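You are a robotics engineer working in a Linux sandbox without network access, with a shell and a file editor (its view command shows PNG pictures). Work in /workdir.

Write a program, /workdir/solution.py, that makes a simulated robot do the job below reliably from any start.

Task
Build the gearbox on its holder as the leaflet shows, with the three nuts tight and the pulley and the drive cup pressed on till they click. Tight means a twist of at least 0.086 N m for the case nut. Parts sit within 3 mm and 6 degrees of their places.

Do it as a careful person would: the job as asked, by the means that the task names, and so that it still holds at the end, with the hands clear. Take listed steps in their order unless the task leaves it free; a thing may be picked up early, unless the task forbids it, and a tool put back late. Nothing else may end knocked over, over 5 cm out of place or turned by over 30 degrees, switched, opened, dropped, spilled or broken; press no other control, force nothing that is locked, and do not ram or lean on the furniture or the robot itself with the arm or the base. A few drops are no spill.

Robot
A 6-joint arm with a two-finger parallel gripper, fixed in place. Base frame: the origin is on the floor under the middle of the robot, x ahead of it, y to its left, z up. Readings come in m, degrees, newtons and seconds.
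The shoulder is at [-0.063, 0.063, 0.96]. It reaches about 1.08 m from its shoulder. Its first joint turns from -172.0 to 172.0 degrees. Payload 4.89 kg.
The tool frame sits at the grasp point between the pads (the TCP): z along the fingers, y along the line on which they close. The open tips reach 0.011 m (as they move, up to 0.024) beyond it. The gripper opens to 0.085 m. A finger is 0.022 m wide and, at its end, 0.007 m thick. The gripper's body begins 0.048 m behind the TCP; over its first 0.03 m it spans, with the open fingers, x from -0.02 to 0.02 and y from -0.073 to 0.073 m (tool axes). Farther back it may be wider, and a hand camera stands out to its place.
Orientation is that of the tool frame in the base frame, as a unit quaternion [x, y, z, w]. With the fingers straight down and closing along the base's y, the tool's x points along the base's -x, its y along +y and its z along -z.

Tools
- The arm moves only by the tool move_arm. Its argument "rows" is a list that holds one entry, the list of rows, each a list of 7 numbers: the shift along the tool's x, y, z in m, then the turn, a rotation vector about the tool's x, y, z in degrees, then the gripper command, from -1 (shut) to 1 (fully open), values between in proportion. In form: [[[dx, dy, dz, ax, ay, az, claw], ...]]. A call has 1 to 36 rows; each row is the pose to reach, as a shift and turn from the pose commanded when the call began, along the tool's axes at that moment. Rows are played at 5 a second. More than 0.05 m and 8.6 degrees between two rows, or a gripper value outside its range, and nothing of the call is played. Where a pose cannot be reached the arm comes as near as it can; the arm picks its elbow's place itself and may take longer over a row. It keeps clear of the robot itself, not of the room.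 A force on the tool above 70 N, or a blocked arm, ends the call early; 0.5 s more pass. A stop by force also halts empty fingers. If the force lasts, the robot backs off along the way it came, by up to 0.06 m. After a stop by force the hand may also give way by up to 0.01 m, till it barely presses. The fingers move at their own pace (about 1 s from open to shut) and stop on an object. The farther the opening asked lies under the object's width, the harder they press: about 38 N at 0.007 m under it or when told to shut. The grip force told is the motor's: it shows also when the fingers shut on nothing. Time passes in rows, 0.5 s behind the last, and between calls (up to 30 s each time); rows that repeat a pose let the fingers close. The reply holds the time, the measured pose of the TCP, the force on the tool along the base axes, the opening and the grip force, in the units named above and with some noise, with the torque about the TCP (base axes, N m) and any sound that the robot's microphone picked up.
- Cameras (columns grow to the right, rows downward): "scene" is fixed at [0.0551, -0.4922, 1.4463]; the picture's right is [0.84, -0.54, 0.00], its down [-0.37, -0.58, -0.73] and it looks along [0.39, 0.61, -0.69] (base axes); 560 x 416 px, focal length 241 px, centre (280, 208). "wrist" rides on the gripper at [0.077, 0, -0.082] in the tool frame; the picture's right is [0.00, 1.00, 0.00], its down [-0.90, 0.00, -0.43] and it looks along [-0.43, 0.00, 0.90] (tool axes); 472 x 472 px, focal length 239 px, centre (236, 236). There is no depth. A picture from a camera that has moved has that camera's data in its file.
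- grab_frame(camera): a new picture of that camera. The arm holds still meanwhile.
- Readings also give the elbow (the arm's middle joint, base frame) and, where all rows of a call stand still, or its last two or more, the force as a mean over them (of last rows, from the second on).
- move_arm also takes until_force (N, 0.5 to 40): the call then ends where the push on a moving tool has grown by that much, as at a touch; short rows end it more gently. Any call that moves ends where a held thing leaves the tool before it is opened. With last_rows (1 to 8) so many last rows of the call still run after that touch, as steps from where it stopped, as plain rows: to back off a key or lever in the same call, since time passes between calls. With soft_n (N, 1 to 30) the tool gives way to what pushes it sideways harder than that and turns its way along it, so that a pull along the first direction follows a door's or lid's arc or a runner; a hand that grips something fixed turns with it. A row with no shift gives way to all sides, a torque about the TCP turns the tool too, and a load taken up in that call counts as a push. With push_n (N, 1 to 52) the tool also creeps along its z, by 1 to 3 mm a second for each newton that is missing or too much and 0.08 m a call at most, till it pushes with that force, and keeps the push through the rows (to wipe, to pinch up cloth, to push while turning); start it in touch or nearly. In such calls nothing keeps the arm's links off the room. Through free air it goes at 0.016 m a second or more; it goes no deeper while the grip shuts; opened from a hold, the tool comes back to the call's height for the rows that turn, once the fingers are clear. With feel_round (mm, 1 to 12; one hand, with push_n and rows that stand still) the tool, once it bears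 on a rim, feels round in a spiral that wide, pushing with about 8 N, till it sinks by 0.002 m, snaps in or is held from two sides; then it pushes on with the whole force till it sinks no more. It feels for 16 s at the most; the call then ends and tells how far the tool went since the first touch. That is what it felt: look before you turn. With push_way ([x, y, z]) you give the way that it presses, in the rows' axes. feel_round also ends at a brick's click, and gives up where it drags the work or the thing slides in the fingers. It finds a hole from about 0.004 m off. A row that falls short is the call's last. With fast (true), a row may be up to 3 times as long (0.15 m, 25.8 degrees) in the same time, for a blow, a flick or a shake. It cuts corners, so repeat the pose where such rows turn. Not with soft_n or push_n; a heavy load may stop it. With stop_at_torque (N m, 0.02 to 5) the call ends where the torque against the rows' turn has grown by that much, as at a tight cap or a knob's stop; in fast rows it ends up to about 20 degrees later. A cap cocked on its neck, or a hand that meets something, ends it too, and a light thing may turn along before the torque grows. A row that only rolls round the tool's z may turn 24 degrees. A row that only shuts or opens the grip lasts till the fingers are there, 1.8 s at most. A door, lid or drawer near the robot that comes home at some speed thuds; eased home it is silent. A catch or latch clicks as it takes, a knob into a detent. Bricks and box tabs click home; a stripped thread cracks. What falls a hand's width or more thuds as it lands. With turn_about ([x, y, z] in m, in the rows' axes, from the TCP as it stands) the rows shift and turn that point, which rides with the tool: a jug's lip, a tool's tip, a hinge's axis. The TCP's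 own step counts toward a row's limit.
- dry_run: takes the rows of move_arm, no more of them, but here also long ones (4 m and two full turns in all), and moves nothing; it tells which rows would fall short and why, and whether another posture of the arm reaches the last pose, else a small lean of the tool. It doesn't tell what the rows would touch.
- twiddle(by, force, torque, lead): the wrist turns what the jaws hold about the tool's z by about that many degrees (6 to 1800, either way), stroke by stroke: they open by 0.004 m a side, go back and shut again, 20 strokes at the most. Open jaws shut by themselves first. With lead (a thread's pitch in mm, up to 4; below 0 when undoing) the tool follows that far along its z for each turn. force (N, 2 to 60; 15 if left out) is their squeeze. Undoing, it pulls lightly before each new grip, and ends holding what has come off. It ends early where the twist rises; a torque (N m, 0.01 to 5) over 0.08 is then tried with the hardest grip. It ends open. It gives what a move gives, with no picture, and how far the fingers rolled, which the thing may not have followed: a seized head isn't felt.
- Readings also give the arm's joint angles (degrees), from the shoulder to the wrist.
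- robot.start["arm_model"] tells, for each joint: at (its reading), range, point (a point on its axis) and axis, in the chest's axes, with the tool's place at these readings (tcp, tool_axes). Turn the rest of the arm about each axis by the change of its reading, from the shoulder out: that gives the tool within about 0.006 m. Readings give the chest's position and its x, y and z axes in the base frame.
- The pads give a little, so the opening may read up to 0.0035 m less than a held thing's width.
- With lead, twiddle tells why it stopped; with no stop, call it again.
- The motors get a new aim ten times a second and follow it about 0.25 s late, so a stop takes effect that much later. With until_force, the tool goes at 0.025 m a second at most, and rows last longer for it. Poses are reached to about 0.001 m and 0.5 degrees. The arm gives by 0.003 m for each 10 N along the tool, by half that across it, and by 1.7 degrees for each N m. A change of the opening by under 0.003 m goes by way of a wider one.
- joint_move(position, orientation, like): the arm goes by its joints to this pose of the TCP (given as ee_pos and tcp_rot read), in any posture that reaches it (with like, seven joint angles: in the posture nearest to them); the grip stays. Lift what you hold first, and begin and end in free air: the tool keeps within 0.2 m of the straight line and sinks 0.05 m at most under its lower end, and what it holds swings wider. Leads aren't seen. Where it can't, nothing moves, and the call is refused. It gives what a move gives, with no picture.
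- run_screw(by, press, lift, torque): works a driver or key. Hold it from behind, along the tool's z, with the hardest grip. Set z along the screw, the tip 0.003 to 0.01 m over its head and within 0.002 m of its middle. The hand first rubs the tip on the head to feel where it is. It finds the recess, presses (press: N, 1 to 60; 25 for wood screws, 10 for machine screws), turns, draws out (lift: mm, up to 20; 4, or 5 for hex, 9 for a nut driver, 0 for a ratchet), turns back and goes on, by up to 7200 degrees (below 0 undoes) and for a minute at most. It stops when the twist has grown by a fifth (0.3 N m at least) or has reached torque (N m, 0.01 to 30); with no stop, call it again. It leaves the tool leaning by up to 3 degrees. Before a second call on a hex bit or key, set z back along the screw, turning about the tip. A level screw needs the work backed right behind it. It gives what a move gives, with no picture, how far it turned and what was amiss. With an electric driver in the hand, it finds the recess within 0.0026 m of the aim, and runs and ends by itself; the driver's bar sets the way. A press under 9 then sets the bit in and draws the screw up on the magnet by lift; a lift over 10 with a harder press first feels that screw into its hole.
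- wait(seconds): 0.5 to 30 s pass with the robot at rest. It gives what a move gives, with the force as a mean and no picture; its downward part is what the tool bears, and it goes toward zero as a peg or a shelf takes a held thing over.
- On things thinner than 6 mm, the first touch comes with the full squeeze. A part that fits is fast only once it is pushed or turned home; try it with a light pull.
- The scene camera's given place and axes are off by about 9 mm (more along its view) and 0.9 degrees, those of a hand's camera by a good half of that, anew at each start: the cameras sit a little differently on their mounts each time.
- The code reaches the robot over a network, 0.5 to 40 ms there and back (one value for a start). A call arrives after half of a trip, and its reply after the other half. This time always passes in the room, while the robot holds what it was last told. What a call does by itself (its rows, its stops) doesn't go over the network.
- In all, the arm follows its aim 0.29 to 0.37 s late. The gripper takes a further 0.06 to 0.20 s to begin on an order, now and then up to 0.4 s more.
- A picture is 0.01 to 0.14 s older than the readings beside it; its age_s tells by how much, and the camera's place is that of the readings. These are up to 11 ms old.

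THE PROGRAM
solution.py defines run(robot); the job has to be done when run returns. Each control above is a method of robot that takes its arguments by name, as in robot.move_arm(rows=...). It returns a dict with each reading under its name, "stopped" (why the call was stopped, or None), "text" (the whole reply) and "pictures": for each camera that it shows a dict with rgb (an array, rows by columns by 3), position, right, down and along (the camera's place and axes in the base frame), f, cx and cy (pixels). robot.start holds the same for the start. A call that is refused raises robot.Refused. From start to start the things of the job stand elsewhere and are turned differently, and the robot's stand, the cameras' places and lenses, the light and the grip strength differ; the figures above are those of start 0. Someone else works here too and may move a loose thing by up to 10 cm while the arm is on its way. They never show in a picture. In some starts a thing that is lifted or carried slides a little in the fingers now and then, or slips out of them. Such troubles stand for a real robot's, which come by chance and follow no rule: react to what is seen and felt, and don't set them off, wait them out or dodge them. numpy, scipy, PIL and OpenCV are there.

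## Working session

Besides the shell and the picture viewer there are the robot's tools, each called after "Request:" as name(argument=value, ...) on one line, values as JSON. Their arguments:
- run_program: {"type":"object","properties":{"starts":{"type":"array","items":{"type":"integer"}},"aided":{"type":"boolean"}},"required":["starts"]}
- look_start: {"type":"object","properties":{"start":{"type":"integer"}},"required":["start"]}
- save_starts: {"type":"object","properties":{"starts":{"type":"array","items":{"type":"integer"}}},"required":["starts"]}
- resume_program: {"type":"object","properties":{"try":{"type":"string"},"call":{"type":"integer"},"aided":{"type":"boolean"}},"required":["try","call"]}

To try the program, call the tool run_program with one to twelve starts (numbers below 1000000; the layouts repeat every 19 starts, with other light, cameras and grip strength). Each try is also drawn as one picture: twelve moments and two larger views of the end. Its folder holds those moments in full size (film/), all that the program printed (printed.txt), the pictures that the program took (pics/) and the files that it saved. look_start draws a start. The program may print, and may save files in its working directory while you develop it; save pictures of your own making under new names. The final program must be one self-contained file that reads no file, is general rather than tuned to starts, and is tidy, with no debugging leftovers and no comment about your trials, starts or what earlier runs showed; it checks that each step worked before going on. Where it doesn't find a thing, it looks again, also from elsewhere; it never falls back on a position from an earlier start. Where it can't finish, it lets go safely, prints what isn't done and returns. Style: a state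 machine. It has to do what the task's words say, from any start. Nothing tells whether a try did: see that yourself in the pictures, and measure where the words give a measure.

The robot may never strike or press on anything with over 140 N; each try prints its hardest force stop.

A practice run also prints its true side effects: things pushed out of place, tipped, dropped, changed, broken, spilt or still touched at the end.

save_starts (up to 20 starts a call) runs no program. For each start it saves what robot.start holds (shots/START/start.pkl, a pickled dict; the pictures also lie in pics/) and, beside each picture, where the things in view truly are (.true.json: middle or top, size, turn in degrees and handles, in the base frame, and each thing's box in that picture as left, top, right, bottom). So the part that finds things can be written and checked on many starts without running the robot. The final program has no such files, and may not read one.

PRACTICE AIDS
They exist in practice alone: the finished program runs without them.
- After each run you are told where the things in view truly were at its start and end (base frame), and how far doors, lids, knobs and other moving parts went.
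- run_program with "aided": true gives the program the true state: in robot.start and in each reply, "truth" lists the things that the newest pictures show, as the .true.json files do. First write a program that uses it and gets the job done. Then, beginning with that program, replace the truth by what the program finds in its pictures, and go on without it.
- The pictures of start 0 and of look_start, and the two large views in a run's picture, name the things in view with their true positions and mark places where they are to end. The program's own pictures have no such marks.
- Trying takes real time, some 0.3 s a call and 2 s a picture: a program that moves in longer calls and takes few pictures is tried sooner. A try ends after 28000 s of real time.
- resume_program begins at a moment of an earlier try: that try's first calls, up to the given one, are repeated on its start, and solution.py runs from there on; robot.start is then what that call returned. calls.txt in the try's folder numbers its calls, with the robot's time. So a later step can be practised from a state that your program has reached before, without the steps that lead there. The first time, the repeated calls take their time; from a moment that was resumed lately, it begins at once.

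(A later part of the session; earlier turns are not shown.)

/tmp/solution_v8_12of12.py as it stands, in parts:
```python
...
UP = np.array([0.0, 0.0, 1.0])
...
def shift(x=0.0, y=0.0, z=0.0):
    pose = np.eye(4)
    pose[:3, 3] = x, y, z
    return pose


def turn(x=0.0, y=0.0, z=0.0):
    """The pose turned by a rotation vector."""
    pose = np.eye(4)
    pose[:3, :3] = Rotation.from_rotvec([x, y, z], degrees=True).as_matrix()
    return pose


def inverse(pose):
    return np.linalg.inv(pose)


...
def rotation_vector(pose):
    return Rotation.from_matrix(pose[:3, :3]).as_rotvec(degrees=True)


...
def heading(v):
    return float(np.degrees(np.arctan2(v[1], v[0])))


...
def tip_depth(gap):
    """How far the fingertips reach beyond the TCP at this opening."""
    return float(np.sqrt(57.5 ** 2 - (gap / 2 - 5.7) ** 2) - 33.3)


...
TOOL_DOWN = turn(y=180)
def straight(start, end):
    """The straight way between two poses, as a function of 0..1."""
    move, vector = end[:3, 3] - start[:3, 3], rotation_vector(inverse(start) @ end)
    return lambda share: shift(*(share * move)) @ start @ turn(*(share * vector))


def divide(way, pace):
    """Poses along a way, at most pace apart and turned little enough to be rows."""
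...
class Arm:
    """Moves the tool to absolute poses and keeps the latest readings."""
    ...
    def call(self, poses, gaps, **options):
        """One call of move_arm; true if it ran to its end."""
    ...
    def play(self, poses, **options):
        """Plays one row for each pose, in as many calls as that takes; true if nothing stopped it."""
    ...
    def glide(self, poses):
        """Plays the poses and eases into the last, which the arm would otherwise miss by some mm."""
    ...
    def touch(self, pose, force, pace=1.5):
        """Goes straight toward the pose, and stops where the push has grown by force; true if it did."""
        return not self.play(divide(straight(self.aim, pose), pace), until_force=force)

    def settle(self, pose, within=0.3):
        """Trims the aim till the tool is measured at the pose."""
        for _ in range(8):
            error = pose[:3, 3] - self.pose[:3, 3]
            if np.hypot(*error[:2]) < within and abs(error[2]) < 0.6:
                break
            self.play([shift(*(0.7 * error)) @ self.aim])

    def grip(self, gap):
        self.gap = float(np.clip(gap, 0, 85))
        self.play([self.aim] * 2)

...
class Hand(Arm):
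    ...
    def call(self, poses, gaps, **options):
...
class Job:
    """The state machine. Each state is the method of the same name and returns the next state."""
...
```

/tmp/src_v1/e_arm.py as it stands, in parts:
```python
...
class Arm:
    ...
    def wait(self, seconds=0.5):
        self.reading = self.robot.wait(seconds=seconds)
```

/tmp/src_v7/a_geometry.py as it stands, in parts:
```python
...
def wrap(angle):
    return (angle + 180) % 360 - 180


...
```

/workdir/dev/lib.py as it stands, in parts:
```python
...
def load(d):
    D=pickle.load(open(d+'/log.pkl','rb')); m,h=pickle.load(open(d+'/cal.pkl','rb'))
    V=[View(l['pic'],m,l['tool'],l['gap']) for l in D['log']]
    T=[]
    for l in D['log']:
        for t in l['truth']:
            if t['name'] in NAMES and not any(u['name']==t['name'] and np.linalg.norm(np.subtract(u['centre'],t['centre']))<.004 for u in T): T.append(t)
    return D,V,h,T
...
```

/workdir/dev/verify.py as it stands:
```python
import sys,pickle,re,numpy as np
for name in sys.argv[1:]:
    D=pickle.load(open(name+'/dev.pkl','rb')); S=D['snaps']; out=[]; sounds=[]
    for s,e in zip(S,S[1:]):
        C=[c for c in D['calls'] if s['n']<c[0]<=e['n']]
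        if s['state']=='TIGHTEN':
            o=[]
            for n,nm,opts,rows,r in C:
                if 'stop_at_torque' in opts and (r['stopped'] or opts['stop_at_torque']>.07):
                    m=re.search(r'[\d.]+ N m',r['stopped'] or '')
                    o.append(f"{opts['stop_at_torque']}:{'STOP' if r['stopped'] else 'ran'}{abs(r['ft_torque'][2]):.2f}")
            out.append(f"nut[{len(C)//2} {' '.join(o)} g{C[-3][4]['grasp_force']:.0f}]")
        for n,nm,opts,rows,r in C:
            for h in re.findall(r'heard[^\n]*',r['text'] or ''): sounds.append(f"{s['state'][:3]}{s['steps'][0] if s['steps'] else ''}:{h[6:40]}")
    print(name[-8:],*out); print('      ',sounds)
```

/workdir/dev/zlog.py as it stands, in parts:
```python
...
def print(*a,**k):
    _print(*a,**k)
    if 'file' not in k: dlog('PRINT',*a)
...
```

Request:
run_program(starts=[228,232,235,243], aided=true)

```text
start 228: the program ran to its end; ended at 1749 s after 1086 calls; force stops 0; side effects: none; picture: runs/029_start228/film.png
truly, at the start (base frame, m): lower gear case middle [0.551, 0.576, 0.762], turned -7.0 degrees; upper gear case middle [0.454, 0.082, 0.752], turned 157.0 degrees; large ball bearing middle [0.419, 0.307, 0.743], turned 112.0 degrees; differential gear middle [0.727, 0.533, 0.765], turned 99.0 degrees; large bearing carrier middle [0.504, 0.327, 0.748], turned -11.0 degrees; idler gear middle [0.612, 0.2, 0.758], turned -97.0 degrees; small bearing carrier middle [0.585, 0.032, 0.748], turned -143.0 degrees; small ball bearing middle [0.665, 0.289, 0.745], turned -96.0 degrees; top shaft middle [0.7, 0.33, 0.765], turned 70.0 degrees; small bearing carrier middle [0.485, 0.189, 0.748], turned -20.0 degrees; case nut middle [0.685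, 0.233, 0.75], turned 16.0 degrees; case nut middle [0.58, 0.447, 0.75], turned 145.0 degrees; case nut middle [0.745, 0.216, 0.75], turned 55.0 degrees; belt pulley middle [0.592, 0.11, 0.748], turned 20.0 degrees; drive cup middle [0.695, 0.084, 0.755], turned 40.0 degrees; stripped gear middle [0.598, -0.145, 0.759], turned -90.0 degrees
truly, at the end (base frame, m): lower gear case middle [0.583, 0.304, 0.77], turned -90.0 degrees; upper gear case middle [0.583, 0.304, 0.771], turned -90.0 degrees; large bearing carrier middle [0.583, 0.336, 0.783], turned 56.0 degrees; idler gear middle [0.583, 0.303, 0.772], turned -1.0 degrees; small bearing carrier middle [0.583, 0.304, 0.783], turned -56.0 degrees; top shaft middle [0.583, 0.28, 0.779], turned 137.0 degrees; small bearing carrier middle [0.583, 0.28, 0.783], turned 59.0 degrees; case nut middle [0.603, 0.318, 0.789], turned -72.0 degrees; case nut middle [0.562, 0.318, 0.789], turned 124.0 degrees; case nut middle [0.583, 0.254, 0.789], turned 108.0 degrees; belt pulley middle [0.583, 0.28, 0.796], turned 101.0 degrees; drive cup middle [0.583, 0.336, 0.803], turned 132.0 degrees; leaflet middle [0.895, 0.303, 0.873], turned -90.0 degrees
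pick: the small carrier is not where it was
The gearbox is built.
nut twists [0.032, 0.04, 0.052, 0.046, 0.038, 0.018, 0.054, 0.044, 0.02, 0.04, 0.032, 0.064, 0.03, 0.036, 0.04] nut turned by -6.0
nut twists [0.048, 0.05, 0.046, 0.06, 0.056, 0.05, 0.032, 0.056, 0.018, 0.062, 0.056, 0.08, 0.048, 0.064, 0.034] nut turned by -6.0
nut twists [0.039, 0.043, 0.037, 0.037, 0.021, 0.011, 0.009, 0.031, 0.031, 0.039, 0.017, 0.049, 0.043, 0.033, 0.019] nut turned by -6.0
drive cup pulls [0.4, 0.2, 0.3, 0.0] rose by 1.0 mm
belt pulley pulls [0.2, 0.7, 0.7, 0.2] rose by 2.0 mm

start 232: the program ran to its end; ended at 1824 s after 1073 calls; force stops 0; side effects: none; picture: runs/029_start232/film.png
truly, at the start (base frame, m): lower gear case middle [0.55, 0.321, 0.762], turned 48.0 degrees; upper gear case middle [0.547, 0.017, 0.752], turned 11.0 degrees; differential gear middle [0.698, 0.391, 0.765], turned 179.0 degrees; large bearing carrier middle [0.77, 0.177, 0.748], turned -9.0 degrees; idler gear middle [0.522, 0.463, 0.756], turned 56.0 degrees; small bearing carrier middle [0.72, -0.016, 0.748], turned -100.0 degrees; small bearing carrier middle [0.758, 0.024, 0.748], turned 104.0 degrees; case nut middle [0.647, -0.096, 0.748], turned 110.0 degrees; belt pulley middle [0.669, 0.089, 0.748], turned -83.0 degrees; drive cup middle [0.658, 0.037, 0.755], turned -56.0 degrees; foam wheel middle [0.683, -0.41, 0.826], turned -90.0 degrees; stripped gear middle [0.698, -0.245, 0.759], turned -90.0 degrees; new gear middle [0.683, -0.41, 0.796], turned -90.0 degrees
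truly, at the end (base frame, m): lower gear case middle [0.683, 0.204, 0.77], turned -90.0 degrees; upper gear case middle [0.683, 0.204, 0.771], turned -91.0 degrees; large bearing carrier middle [0.683, 0.236, 0.783], turned 76.0 degrees; idler gear middle [0.683, 0.203, 0.772], turned 108.0 degrees; small bearing carrier middle [0.682, 0.181, 0.783], turned -11.0 degrees; top shaft middle [0.682, 0.181, 0.779], turned 158.0 degrees; small bearing carrier middle [0.683, 0.203, 0.783], turned -154.0 degrees; case nut middle [0.662, 0.219, 0.789], turned -129.0 degrees; case nut middle [0.703, 0.218, 0.789], turned -108.0 degrees; case nut middle [0.683, 0.154, 0.789], turned -171.0 degrees; belt pulley middle [0.682, 0.181, 0.796], turned 12.0 degrees; drive cup middle [0.683, 0.236, 0.803], turned 48.0 degrees; leaflet middle [0.989, 0.21, 0.873], turned -90.0 degrees; stripped gear middle [0.698, -0.245, 0.759], turned -90.0 degrees
pick: the small bearing is not where it was
The gearbox is built.
nut twists [0.041, 0.041, 0.029, 0.053, 0.043, 0.051, 0.023, 0.061, 0.035, 0.049, 0.031, 0.031, 0.043, 0.063, 0.033] nut turned by -4.0
nut twists [0.032, 0.04, 0.036, 0.04, 0.032, 0.048, 0.058, 0.03, 0.044, 0.058, 0.03, 0.04, 0.048, 0.052, 0.058] nut turned by -6.0
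nut twists [0.04, 0.034, 0.046, 0.05, 0.028, 0.048, 0.036, 0.046, 0.056, 0.054, 0.054, 0.052, 0.054, 0.052, 0.046] nut turned by -3.0
drive cup pulls [0.8, 1.1, 1.7, 1.5] rose by 0.0 mm
belt pulley pulls [1.1, 0.1, 1.0, 1.1] rose by 2.0 mm

start 235: the program ran to its end; ended at 1794 s after 1048 calls; force stops 0; side effects: none; picture: runs/029_start235/film.png
truly, at the start (base frame, m): lower gear case middle [0.556, -0.471, 0.763], turned -136.0 degrees; upper gear case middle [0.214, -0.948, 0.753], turned -143.0 degrees; differential gear middle [0.442, -0.734, 0.765], turned 153.0 degrees; case nut middle [0.372, -0.411, 0.748], turned -143.0 degrees; brushless motor middle [0.673, -0.217, 0.762], turned -135.0 degrees; pod plate middle [0.603, -0.292, 0.755], turned -135.0 degrees; thumb nut middle [0.702, -0.275, 0.75], turned -135.0 degrees; thumb nut middle [0.736, -0.241, 0.75], turned -135.0 degrees; thumb nut middle [0.668, -0.309, 0.75], turned -135.0 degrees; thumb nut middle [0.634, -0.343, 0.75], turned -135.0 degrees; speed controller middle [0.774, -0.286, 0.754], turned -135.0 degrees; cooling fan middle [0.726, -0.333, 0.747], turned -135.0 degrees; lap transponder middle [0.682, -0.378, 0.749], turned -135.0 degrees; pan car chassis middle [0.9, -0.179, 0.808], turned -135.0 degrees; wide foam wheel middle [0.825, -0.337, 0.767], turned 135.0 degrees
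truly, at the end (base frame, m): lower gear case middle [0.344, -0.692, 0.77], turned -135.0 degrees; upper gear case middle [0.344, -0.692, 0.771], turned -136.0 degrees; large bearing carrier middle [0.367, -0.669, 0.783], turned -53.0 degrees; idler gear middle [0.344, -0.693, 0.772], turned 45.0 degrees; small bearing carrier middle [0.327, -0.709, 0.783], turned 40.0 degrees; top shaft middle [0.327, -0.709, 0.779], turned -19.0 degrees; small bearing carrier middle [0.343, -0.693, 0.783], turned -168.0 degrees; case nut middle [0.369, -0.697, 0.789], turned 162.0 degrees; case nut middle [0.309, -0.727, 0.789], turned 62.0 degrees; case nut middle [0.34, -0.668, 0.789], turned 85.0 degrees; belt pulley middle [0.327, -0.709, 0.796], turned 122.0 degrees; drive cup middle [0.367, -0.669, 0.803], turned -127.0 degrees; leaflet middle [0.554, -0.928, 0.873], turned -135.0 degrees
The gearbox is built.
nut twists [0.011, 0.043, 0.027, 0.009, 0.033, 0.037, 0.043, 0.027, 0.061, 0.023, 0.055, 0.047, 0.039, 0.041, 0.063] nut turned by -5.0
nut twists [0.024, 0.02, 0.018, 0.028, 0.006, 0.026, 0.028, 0.016, 0.022, 0.032, 0.04, 0.044, 0.034, 0.038, 0.03] nut turned by -3.0
nut twists [0.026, 0.028, 0.034, 0.028, 0.036, 0.06, 0.032, 0.038, 0.034, 0.056, 0.034, 0.046, 0.04, 0.038, 0.022] nut turned by -3.0
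drive cup pulls [0.1, 0.7, 0.6, 0.2] rose by 0.0 mm
belt pulley pulls [0.1, 1.0, 0.1, 0.4] rose by 1.0 mm

start 243: the program ran to its end; ended at 1955 s after 1214 calls; force stops 0; side effects: none; picture: runs/029_start243/film.png
truly, at the start (base frame, m): lower gear case middle [0.617, -0.018, 0.762], turned -160.0 degrees; upper gear case middle [0.865, 0.113, 0.753], turned -136.0 degrees; large ball bearing middle [0.512, 0.191, 0.745], turned 82.0 degrees; differential gear middle [0.723, 0.436, 0.763], turned -157.0 degrees; small ball bearing middle [0.538, 0.031, 0.743], turned -36.0 degrees; idler gear middle [0.541, 0.264, 0.758], turned -139.0 degrees; small bearing carrier middle [0.703, 0.176, 0.748], turned 171.0 degrees; small ball bearing middle [0.825, 0.155, 0.745], turned 60.0 degrees; top shaft middle [0.921, -0.033, 0.765], turned 137.0 degrees; small bearing carrier middle [0.941, 0.073, 0.748], turned -84.0 degrees; case nut middle [0.55, 0.326, 0.748], turned 42.0 degrees; case nut middle [0.623, 0.14, 0.75], turned 38.0 degrees; case nut middle [0.728, -0.149, 0.748], turned 69.0 degrees; belt pulley middle [0.812, -0.077, 0.748], turned 94.0 degrees; drive cup middle [0.87, -0.062, 0.755], turned 10.0 degrees; thumb nut middle [0.414, 0.351, 0.75], turned -45.0 degrees
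truly, at the end (base frame, m): lower gear case middle [0.763, 0.061, 0.77], turned -45.0 degrees; upper gear case middle [0.763, 0.061, 0.771], turned -45.0 degrees; large bearing carrier middle [0.74, 0.084, 0.783], turned -110.0 degrees; idler gear middle [0.764, 0.061, 0.772], turned 158.0 degrees; small bearing carrier middle [0.78, 0.045, 0.783], turned 113.0 degrees; top shaft middle [0.78, 0.045, 0.779], turned 79.0 degrees; small bearing carrier middle [0.764, 0.061, 0.783], turned -126.0 degrees; case nut middle [0.739, 0.057, 0.789], turned -114.0 degrees; case nut middle [0.768, 0.086, 0.789], turned 4.0 degrees; case nut middle [0.798, 0.026, 0.789], turned 18.0 degrees; belt pulley middle [0.78, 0.045, 0.796], turned 60.0 degrees; drive cup middle [0.74, 0.084, 0.803], turned -19.0 degrees; leaflet middle [0.975, 0.282, 0.873], turned -45.0 degrees
insert: the lower case slipped out of the fingers
pick: the small bearing is not where it was
insert: the top shaft slipped out of the fingers
check: the top shaft does not sit in its place
insert: the idler gear slipped out of the fingers
The gearbox is built.
nut twists [0.055, 0.013, 0.037, 0.037, 0.039, 0.049, 0.035, 0.047, 0.051, 0.037, 0.055, 0.033, 0.045, 0.045, 0.043] nut turned by -5.0
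nut twists [0.039, 0.059, 0.063, 0.033, 0.051, 0.019, 0.057, 0.011, 0.049, 0.023, 0.023, 0.019, 0.041, 0.053, 0.049] nut turned by -1.0
nut twists [0.041, 0.041, 0.051, 0.065, 0.009, 0.033, 0.051, 0.041, 0.051, 0.057, 0.033, 0.043, 0.063, 0.035, 0.055] nut turned by -4.0
drive cup pulls [1.1, 0.5, 0.4, 0.5] rose by 1.0 mm
belt pulley pulls [0.9, 0.6, 1.1, 0.0] rose by 1.0 mm
```

```bash
cd /workdir; python - <<'EOF'
import pickle
D=pickle.load(open('runs/023_start116/dev.pkl','rb'))
t=[t for t in D['pics'][-1]['truth'] if t['name']=='case nut']; print(t[0])
S=D['snaps']
for s,e in zip(S,S[1:]):
    if s['state']=='TIGHTEN':
        for c in D['calls']:
            if s['n']<c[0]<=e['n'] and 'stop_at_torque' in c[2]: print(c[0],c[2],c[3],round(c[4]['ft_torque'][2],3),str(c[4]['stopped'])[:110])
        print(c[4]['text'][:10]); break
EOF
cat > dev/probe2.py <<'EOF'

# ---- dev probe: twist each nut, tug pulley and cup (aided)
class Probe(Arm):
    def __init__(s,robot,hand):
        s.robot=robot; s.reading=hand.reading; s.aim=hand.aim; s.gap=85.0
    def go(s,pose,pace=15): assert s.glide(divide(straight(s.aim,pose),pace)),s.reading['stopped']
def run(robot):
    job=Job(robot); job.run(); a=Probe(robot,job.hand); home=a.aim; wrap=lambda x:(x+180)%360-180
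    def truth(name): return [t for t in robot.grab_frame(camera='wrist')['truth'] if t['name']==name]
    yaw=truth('lower gear case')[0]['yaw']; nuts=truth('case nut'); cup=truth('drive cup')[0]; pul=truth('belt pulley')[0]
    C=lambda t:np.multiply(t['centre'],1000)
    def tool(point,closing):
        T=[shift(*point)@turn(z=closing-90+h)@TOOL_DOWN for h in (0,180)]
        return min(T,key=lambda t:np.linalg.norm(rotation_vector(inverse(home)@t)))
    def near(name,p): return min(truth(name),key=lambda t:np.linalg.norm(C(t)-p))
    for i,n in enumerate(nuts):
        c=C(n); sh=min((C(cup),C(pul)),key=lambda s:abs(np.dot(s-c,turn(z=yaw)[:3,0])))
        T=tool(c+UP*(-7.5+8.7+tip_depth(15.6)),heading(sh-c)+90)
        a.go(shift(z=45)@T); a.grip(20.6); a.settle(shift(z=45)@T); a.go(shift(z=-45)@a.aim,6); a.settle(T); base=a.aim
        y0=near('case nut',c)['yaw']; N=lambda:round(-wrap(near('case nut',c)['yaw']-y0)); H=lambda:round(heading((inverse(base)@a.pose)[:3,0]),1)
        def sweep(a0,a1,step,**o): return a.play([base@turn(z=x) for x in np.linspace(a0,a1,1+int(abs(a1-a0)/step+.5))[1:]],**o)
        a.grip(0); sweep(0,20,2,stop_at_torque=0.09); print(f"nut {i}: twist 0.09 stop: {'torque grew' in str(a.reading['stopped'])} Tz {a.reading['ft_torque'][2]} grip {a.reading['grasp_force']} hand {H()}",end=' ')
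        a.grip(20.6); print('nut',N()); sweep(H(),40,6)
        if i<2:
            a.grip(0); sweep(40,-40,5); t=a.reading['ft_torque'][2]; print('   undone: Tz',t,'nut',N()); out=[]
            for x in range(-40,40,8):
                sweep(x,x+8,4); out.append((N(),abs(a.reading['ft_torque'][2])))
            a.grip(20.6); sweep(40,0,6); a.grip(0)
            for x in range(0,32,8):
                sweep(x,x+8,4); out.append((N(),abs(a.reading['ft_torque'][2])))
            print('   (nut angle, twist)',out); a.grip(20.6)
        a.go(shift(z=45)@a.aim,6)
    for t,name,w,dz in ((cup,'drive cup',17.5,2),(pul,'belt pulley',24,0)):
        c=C(t); T=tool(c+UP*(dz+tip_depth(w)),yaw+90); Z=lambda:{t['name']:round(1000*t['centre'][2]) for t in robot.grab_frame(camera='wrist')['truth'] if t['name'] in(name,'upper gear case','lower gear case')}
        a.go(shift(z=45)@T); a.grip(w+5); a.go(T,6); a.settle(T); a.grip(0); base=a.aim; z0=Z(); f0=robot.wait(seconds=2)['force'][2]
        a.touch(shift(z=5)@base,6,1); print(name,z0,'->',Z(),'pull',round(robot.wait(seconds=2)['force'][2]-f0,1))
        a.touch(base,6,1); a.grip(w+5); a.go(shift(z=45)@a.aim,6)
EOF
cat /tmp/solution_v8_12of12.py dev/probe2.py > solution.py; python -c "compile(open('/workdir/solution.py').read(),'s','exec')"
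```

```text
{'name': 'case nut', 'centre': [0.363, -0.682, 0.789], 'size': [0.016, 0.016, 0.015], 'yaw': -151.0, 'tilt': 0, 'foot_top_z': [0.782, 0.797]}
529 {'stop_at_torque': 0.06} 34 0.02 None
531 {'stop_at_torque': 0.06} 34 -0.02 None
533 {'stop_at_torque': 0.06} 34 0.04 None
535 {'stop_at_torque': 0.06} 34 0.01 None
537 {'stop_at_torque': 0.06} 34 0.03 None
539 {'stop_at_torque': 0.06} 34 0.03 None
541 {'stop_at_torque': 0.06} 34 -0.02 stopped in row 34: the torque grew by the amount asked; the commanded pose is now the measured one
543 {'stop_at_torque': 0.095} 21 -0.12 stopped in row 6: the torque grew by the amount asked; the commanded pose is now the measured one
545 {'stop_at_torque': 0.3} 4 0.12 None
time: 1547
```

Request:
run_program(starts=[247,251], aided=true)

```text
start 247: the program ran to its end; ended at 1496 s after 807 calls; force stops 0; side effects: none; picture: runs/030_start247/film.png
truly, at the start (base frame, m): lower gear case middle [0.551, 0.576, 0.762], turned -7.0 degrees; upper gear case middle [0.454, 0.082, 0.752], turned 157.0 degrees; large ball bearing middle [0.419, 0.307, 0.743], turned 112.0 degrees; differential gear middle [0.727, 0.533, 0.765], turned 99.0 degrees; large bearing carrier middle [0.504, 0.327, 0.748], turned -11.0 degrees; small ball bearing middle [0.586, 0.498, 0.745], turned -140.0 degrees; idler gear middle [0.612, 0.2, 0.758], turned -97.0 degrees; small bearing carrier middle [0.585, 0.032, 0.748], turned -143.0 degrees; small ball bearing middle [0.665, 0.289, 0.745], turned -96.0 degrees; top shaft middle [0.7, 0.33, 0.765], turned 70.0 degrees; small bearing carrier middle [0.485, 0.189, 0.748], turned -20.0 degrees; case nut middle [0.685, 0.233, 0.75], turned 16.0 degrees; case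 nut middle [0.58, 0.447, 0.75], turned 145.0 degrees; case nut middle [0.745, 0.216, 0.75], turned 55.0 degrees; belt pulley middle [0.592, 0.11, 0.748], turned 20.0 degrees; drive cup middle [0.695, 0.084, 0.755], turned 40.0 degrees
truly, at the end (base frame, m): lower gear case middle [0.583, 0.304, 0.77], turned -90.0 degrees; upper gear case middle [0.583, 0.304, 0.771], turned -90.0 degrees; large bearing carrier middle [0.583, 0.336, 0.783], turned 48.0 degrees; idler gear middle [0.583, 0.303, 0.772], turned -9.0 degrees; small bearing carrier middle [0.583, 0.28, 0.783], turned -39.0 degrees; top shaft middle [0.583, 0.28, 0.779], turned 149.0 degrees; small bearing carrier middle [0.583, 0.303, 0.783], turned 59.0 degrees; case nut middle [0.562, 0.318, 0.789], turned 20.0 degrees; case nut middle [0.603, 0.318, 0.789], turned 35.0 degrees; case nut middle [0.583, 0.254, 0.789], turned 95.0 degrees; belt pulley middle [0.583, 0.28, 0.796], turned 104.0 degrees; drive cup middle [0.583, 0.336, 0.803], turned 135.0 degrees; leaflet middle [0.895, 0.303, 0.873], turned -90.0 degrees; stripped gear middle [0.598, -0.145, 0.759], turned -90.0 degrees
The gearbox is built.
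nut 0: twist 0.09 stop: True Tz -0.06 grip 28.0 hand 0.4 nut -1
   undone: Tz 0.01 nut -75
   (nut angle, twist) [(-67, 0.0), (-59, 0.02), (-51, 0.03), (-43, 0.03), (-35, 0.03), (-28, 0.06), (-20, 0.07), (-15, 0.13), (-10, 0.16), (-9, 0.09), (-7, 0.16), (-4, 0.16), (-3, 0.12), (-3, 0.11)]
nut 1: twist 0.09 stop: True Tz -0.11 grip 27.8 hand 1.6 nut -1
   undone: Tz -0.02 nut -66
   (nut angle, twist) [(-59, 0.03), (-51, 0.0), (-43, 0.01), (-35, 0.04), (-27, 0.07), (-22, 0.13), (-16, 0.09), (-15, 0.1), (-11, 0.14), (-9, 0.12), (-3, 0.16), (-3, 0.12), (-3, 0.13), (-2, 0.1)]
nut 2: twist 0.09 stop: True Tz -0.2 grip 27.5 hand 1.7 nut -1
drive cup {'lower gear case': 770, 'upper gear case': 771, 'drive cup': 803} -> {'lower gear case': 771, 'upper gear case': 771, 'drive cup': 806} pull -3.2
belt pulley {'lower gear case': 770, 'upper gear case': 771, 'belt pulley': 796} -> {'lower gear case': 771, 'upper gear case': 771, 'belt pulley': 801} pull -1.9

start 251: the program ran to its end; ended at 1757 s after 890 calls; force stops 0; side effects: none; picture: runs/030_start251/film.png
truly, at the start (base frame, m): lower gear case middle [0.55, 0.321, 0.762], turned 48.0 degrees; upper gear case middle [0.547, 0.017, 0.752], turned 11.0 degrees; large ball bearing middle [0.574, 0.437, 0.745], turned -22.0 degrees; differential gear middle [0.698, 0.391, 0.765], turned 179.0 degrees; large bearing carrier middle [0.77, 0.177, 0.748], turned -9.0 degrees; small ball bearing middle [0.804, 0.246, 0.745], turned -108.0 degrees; idler gear middle [0.522, 0.463, 0.756], turned 56.0 degrees; small bearing carrier middle [0.72, -0.016, 0.748], turned -100.0 degrees; top shaft middle [0.63, 0.198, 0.765], turned 77.0 degrees; small bearing carrier middle [0.758, 0.024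, 0.748], turned 104.0 degrees; case nut middle [0.802, -0.01, 0.75], turned -140.0 degrees; case nut middle [0.647, -0.096, 0.748], turned 110.0 degrees; belt pulley middle [0.669, 0.089, 0.748], turned -83.0 degrees; drive cup middle [0.658, 0.037, 0.755], turned -56.0 degrees
truly, at the end (base frame, m): lower gear case middle [0.683, 0.204, 0.77], turned -90.0 degrees; upper gear case middle [0.683, 0.204, 0.771], turned -89.0 degrees; large bearing carrier middle [0.682, 0.236, 0.783], turned 74.0 degrees; idler gear middle [0.683, 0.204, 0.772], turned 156.0 degrees; small bearing carrier middle [0.683, 0.18, 0.783], turned 2.0 degrees; top shaft middle [0.683, 0.18, 0.779], turned 171.0 degrees; small bearing carrier middle [0.682, 0.204, 0.783], turned -169.0 degrees; case nut middle [0.662, 0.218, 0.789], turned -111.0 degrees; case nut middle [0.703, 0.218, 0.789], turned -89.0 degrees; case nut middle [0.683, 0.154, 0.789], turned -171.0 degrees; belt pulley middle [0.683, 0.18, 0.796], turned 19.0 degrees; drive cup middle [0.683, 0.237, 0.803], turned 42.0 degrees; leaflet middle [0.989, 0.21, 0.873], turned -90.0 degrees; stripped gear middle [0.698, -0.245, 0.759], turned -90.0 degrees
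insert: the small bearing slipped out of the fingers
insert: the idler gear slipped out of the fingers
check: the idler gear does not sit in its place
pick: the differential gear is not where it was
The gearbox is built.
nut 0: twist 0.09 stop: True Tz -0.09 grip 20.4 hand 1.7 nut -1
   undone: Tz 0.0 nut -67
   (nut angle, twist) [(-59, 0.02), (-51, 0.01), (-43, 0.01), (-35, 0.02), (-28, 0.07), (-22, 0.07), (-16, 0.1), (-11, 0.1), (-10, 0.05), (-9, 0.1), (-4, 0.11), (-2, 0.08), (-2, 0.02), (-2, 0.06)]
nut 1: twist 0.09 stop: True Tz -0.07 grip 20.9 hand 0.3 nut -1
   undone: Tz 0.0 nut -58
   (nut angle, twist) [(-50, 0.01), (-42, 0.03), (-34, 0.05), (-27, 0.04), (-22, 0.01), (-16, 0.05), (-12, 0.08), (-11, 0.1), (-10, 0.12), (-6, 0.1), (-5, 0.06), (-5, 0.09), (-5, 0.06), (-5, 0.05)]
nut 2: twist 0.09 stop: True Tz -0.02 grip 20.2 hand 4.9 nut 0
drive cup {'lower gear case': 770, 'upper gear case': 771, 'drive cup': 803} -> {'lower gear case': 771, 'upper gear case': 771, 'drive cup': 806} pull -3.2
belt pulley {'lower gear case': 770, 'upper gear case': 771, 'belt pulley': 796} -> {'lower gear case': 771, 'upper gear case': 771, 'belt pulley': 800} pull -2.1
```

```bash
cd /workdir; python dev/verify.py runs/021_* runs/023_* 2>/dev/null | grep -v "^start" | grep -o "1[45]: snap" | sort | uniq -c; ls -d runs/021_* runs/023_* | wc -l
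python - <<'EOF'
p=open('dev/probe2.py').read()
a=p.index("    for i,n in enumerate(nuts):"); b=p.index("    for t,name,w,dz in")
p=p[:a]+p[b:]
p=p.replace("    job=Job(robot); job.run(); a=","""    call=Arm.call
    def spy(s,*x,**k):
        r=call(s,*x,**k)
        if 'snap' in s.reading['text'] or 'crack' in s.reading['text']: print('heard', 'snap' if 'snap' in s.reading['text'] else 'crack', 'at step', job.steps[0] if job.steps else 'probe')
        return r
    Arm.call=spy
    job=Job(robot); job.run(); a=""")
p=p.replace("if t['name'] in(name,'upper gear case','lower gear case')}","if t['name'] in(name,'upper gear case','lower gear case','top shaft','differential gear','large bearing carrier')}")
p=p.replace("a.touch(shift(z=5)@base,6,1); print(name,z0,'->',Z(),'pull',round(robot.wait(seconds=2)['force'][2]-f0,1))",
"print(name,z0)\n        for z in (4,8,12):\n            stop=a.touch(shift(z=z)@base,6,1); print('   up',z,stop,Z(),'pull',round(robot.wait(seconds=2)['force'][2]-f0,1))\n            if stop: break")
open('solution.py','w').write(open('/tmp/solution_v8_12of12.py').read()+p); compile(open('solution.py').read(),'s','exec')
EOF
```

```text
     23 14: snap
     23 15: snap
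24
```

Request:
run_program(starts=[253,255], aided=true)

```text
start 253: the program ran to its end; ended at 1499 s after 788 calls; force stops 0; side effects: none; picture: runs/031_start253/film.png
truly, at the start (base frame, m): lower gear case middle [0.458, 0.238, 0.76], turned 11.0 degrees; upper gear case middle [0.686, 0.092, 0.753], turned 148.0 degrees; large ball bearing middle [0.389, 0.424, 0.743], turned -4.0 degrees; differential gear middle [0.57, 0.451, 0.765], turned -177.0 degrees; idler gear middle [0.668, 0.431, 0.758], turned 67.0 degrees; small ball bearing middle [0.574, 0.593, 0.745], turned 46.0 degrees; small bearing carrier middle [0.564, 0.338, 0.748], turned -33.0 degrees; case nut middle [0.58, 0.517, 0.75], turned -31.0 degrees; belt pulley middle [0.49, 0.393, 0.746], turned 15.0 degrees
truly, at the end (base frame, m): lower gear case middle [0.633, 0.304, 0.77], turned -90.0 degrees; upper gear case middle [0.633, 0.304, 0.771], turned -90.0 degrees; large bearing carrier middle [0.633, 0.337, 0.783], turned -87.0 degrees; idler gear middle [0.633, 0.304, 0.772], turned 144.0 degrees; small bearing carrier middle [0.633, 0.304, 0.783], turned 68.0 degrees; top shaft middle [0.633, 0.281, 0.779], turned 118.0 degrees; small bearing carrier middle [0.633, 0.281, 0.783], turned 33.0 degrees; case nut middle [0.633, 0.254, 0.789], turned 76.0 degrees; case nut middle [0.613, 0.318, 0.789], turned -70.0 degrees; case nut middle [0.654, 0.318, 0.789], turned -17.0 degrees; belt pulley middle [0.633, 0.281, 0.796], turned 70.0 degrees; drive cup middle [0.633, 0.337, 0.803], turned 11.0 degrees; leaflet middle [0.943, 0.288, 0.873], turned -89.0 degrees; stripped gear middle [0.648, -0.145, 0.759], turned -90.0 degrees
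insert: the lower case slipped out of the fingers
insert: the lower case slipped out of the fingers
heard snap at step drive cup at 0, 0 mm
heard snap at step belt pulley at 56, 0 mm
The gearbox is built.
drive cup {'lower gear case': 770, 'upper gear case': 771, 'differential gear': 779, 'large bearing carrier': 783, 'top shaft': 779, 'drive cup': 803}
   up 4 False {'lower gear case': 771, 'upper gear case': 771, 'differential gear': 783, 'large bearing carrier': 784, 'top shaft': 779, 'drive cup': 806} pull -3.1
   up 8 False {'lower gear case': 773, 'upper gear case': 774, 'differential gear': 786, 'large bearing carrier': 788, 'top shaft': 781, 'drive cup': 809} pull -3.8
   up 12 False {'lower gear case': 778, 'upper gear case': 778, 'differential gear': 791, 'large bearing carrier': 793, 'top shaft': 785, 'drive cup': 814} pull -2.8
belt pulley {'lower gear case': 770, 'upper gear case': 771, 'differential gear': 779, 'large bearing carrier': 783, 'top shaft': 779, 'belt pulley': 796}
   up 4 False {'lower gear case': 770, 'upper gear case': 771, 'differential gear': 779, 'large bearing carrier': 783, 'top shaft': 782, 'belt pulley': 799} pull -0.8
   up 8 False {'lower gear case': 773, 'upper gear case': 773, 'differential gear': 780, 'large bearing carrier': 784, 'top shaft': 786, 'belt pulley': 803} pull -1.0
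   up 12 False {'lower gear case': 775, 'upper gear case': 775, 'differential gear': 781, 'large bearing carrier': 785, 'top shaft': 789, 'belt pulley': 806} pull -2.1

start 255: the program ran to its end; ended at 1504 s after 830 calls; force stops 0; side effects: none; picture: runs/031_start255/film.png
truly, at the start (base frame, m): lower gear case middle [0.455, 0.259, 0.762], turned 91.0 degrees; upper gear case middle [0.564, 0.099, 0.753], turned 169.0 degrees; large ball bearing middle [0.384, 0.481, 0.743], turned -95.0 degrees; differential gear middle [0.348, 0.367, 0.763], turned 114.0 degrees; large bearing carrier middle [0.604, 0.2, 0.748], turned 72.0 degrees; idler gear middle [0.534, 0.464, 0.758], turned 34.0 degrees; small bearing carrier middle [0.353, 0.159, 0.746], turned 137.0 degrees; small ball bearing middle [0.506, 0.386, 0.745], turned -46.0 degrees; small bearing carrier middle [0.454, 0.434, 0.746], turned -140.0 degrees; case nut middle [0.515, 0.191, 0.75], turned -135.0 degrees; case nut middle [0.657, 0.189, 0.75], turned -14.0 degrees; case nut middle [0.636, 0.531, 0.75], turned 14.0 degrees; belt pulley middle [0.716, 0.294, 0.748], turned 39.0 degrees; drive cup middle [0.711, 0.249, 0.755], turned 138.0 degrees
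truly, at the end (base frame, m): lower gear case middle [0.583, 0.304, 0.77], turned -90.0 degrees; upper gear case middle [0.583, 0.304, 0.771], turned -90.0 degrees; large bearing carrier middle [0.583, 0.336, 0.783], turned 144.0 degrees; idler gear middle [0.583, 0.303, 0.772], turned 88.0 degrees; small bearing carrier middle [0.583, 0.303, 0.783], turned -146.0 degrees; top shaft middle [0.583, 0.28, 0.779], turned 98.0 degrees; small bearing carrier middle [0.583, 0.28, 0.783], turned -77.0 degrees; case nut middle [0.604, 0.318, 0.789], turned 145.0 degrees; case nut middle [0.563, 0.318, 0.789], turned -7.0 degrees; case nut middle [0.583, 0.254, 0.789], turned 69.0 degrees; belt pulley middle [0.583, 0.28, 0.796], turned 119.0 degrees; drive cup middle [0.583, 0.337, 0.803], turned -179.0 degrees; leaflet middle [0.889, 0.31, 0.873], turned -90.0 degrees; stripped gear middle [0.598, -0.145, 0.759], turned -90.0 degrees
pick: the idler gear is not where it was
heard snap at step drive cup at 0, 0 mm
heard snap at step belt pulley at 56, 0 mm
The gearbox is built.
drive cup {'lower gear case': 770, 'upper gear case': 771, 'differential gear': 779, 'large bearing carrier': 783, 'top shaft': 779, 'drive cup': 803}
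   up 4 False {'lower gear case': 771, 'upper gear case': 771, 'differential gear': 782, 'large bearing carrier': 783, 'top shaft': 779, 'drive cup': 806} pull -2.7
   up 8 False {'lower gear case': 774, 'upper gear case': 774, 'differential gear': 786, 'large bearing carrier': 788, 'top shaft': 782, 'drive cup': 809} pull -2.8
   up 12 False {'lower gear case': 778, 'upper gear case': 778, 'differential gear': 790, 'large bearing carrier': 793, 'top shaft': 785, 'drive cup': 814} pull -2.3
belt pulley {'lower gear case': 770, 'upper gear case': 771, 'differential gear': 779, 'large bearing carrier': 783, 'top shaft': 779, 'belt pulley': 796}
   up 4 False {'lower gear case': 771, 'upper gear case': 771, 'differential gear': 779, 'large bearing carrier': 783, 'top shaft': 783, 'belt pulley': 799} pull -1.3
   up 8 False {'lower gear case': 773, 'upper gear case': 773, 'differential gear': 780, 'large bearing carrier': 784, 'top shaft': 786, 'belt pulley': 803} pull -2.7
   up 12 False {'lower gear case': 775, 'upper gear case': 776, 'differential gear': 781, 'large bearing carrier': 785, 'top shaft': 790, 'belt pulley': 807} pull -3.1
```

```bash
cd /workdir && cp /tmp/solution_v8_12of12.py /workdir/solution.py && md5sum solution.py runs/027_start227/solution.py; wc -l solution.py; python -c "import ast;ast.parse(open('solution.py').read());print('ok')"; grep -n -i -E "truth|open\(|pickle|np\.load|imread|probe|imwrite|\.save" solution.py | head -20
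```

```text
da58cab2822a56f76a61bf959bf86dbd  solution.py
da58cab2822a56f76a61bf959bf86dbd  runs/027_start227/solution.py
1828 solution.py
ok
702:    probes = pixels[:, None] + steps[:, None] * normals[:, None]
703:    offsets, heights = peak_offsets(sum(response(probes + k * strokes[:, None]) for k in (-1.5, 0, 1.5)) / 3, steps)
756:    probes = [way(share) for share in np.linspace(0, 1, 9)]
757:    steps = [inverse(a) @ b for a, b in zip(probes, probes[1:])]
1449:        for point in (point for point in grid if self.is_open(point, kind.shape.radius, 100 if lean else 20)):
1456:    def is_open(self, point, radius, spare):
```

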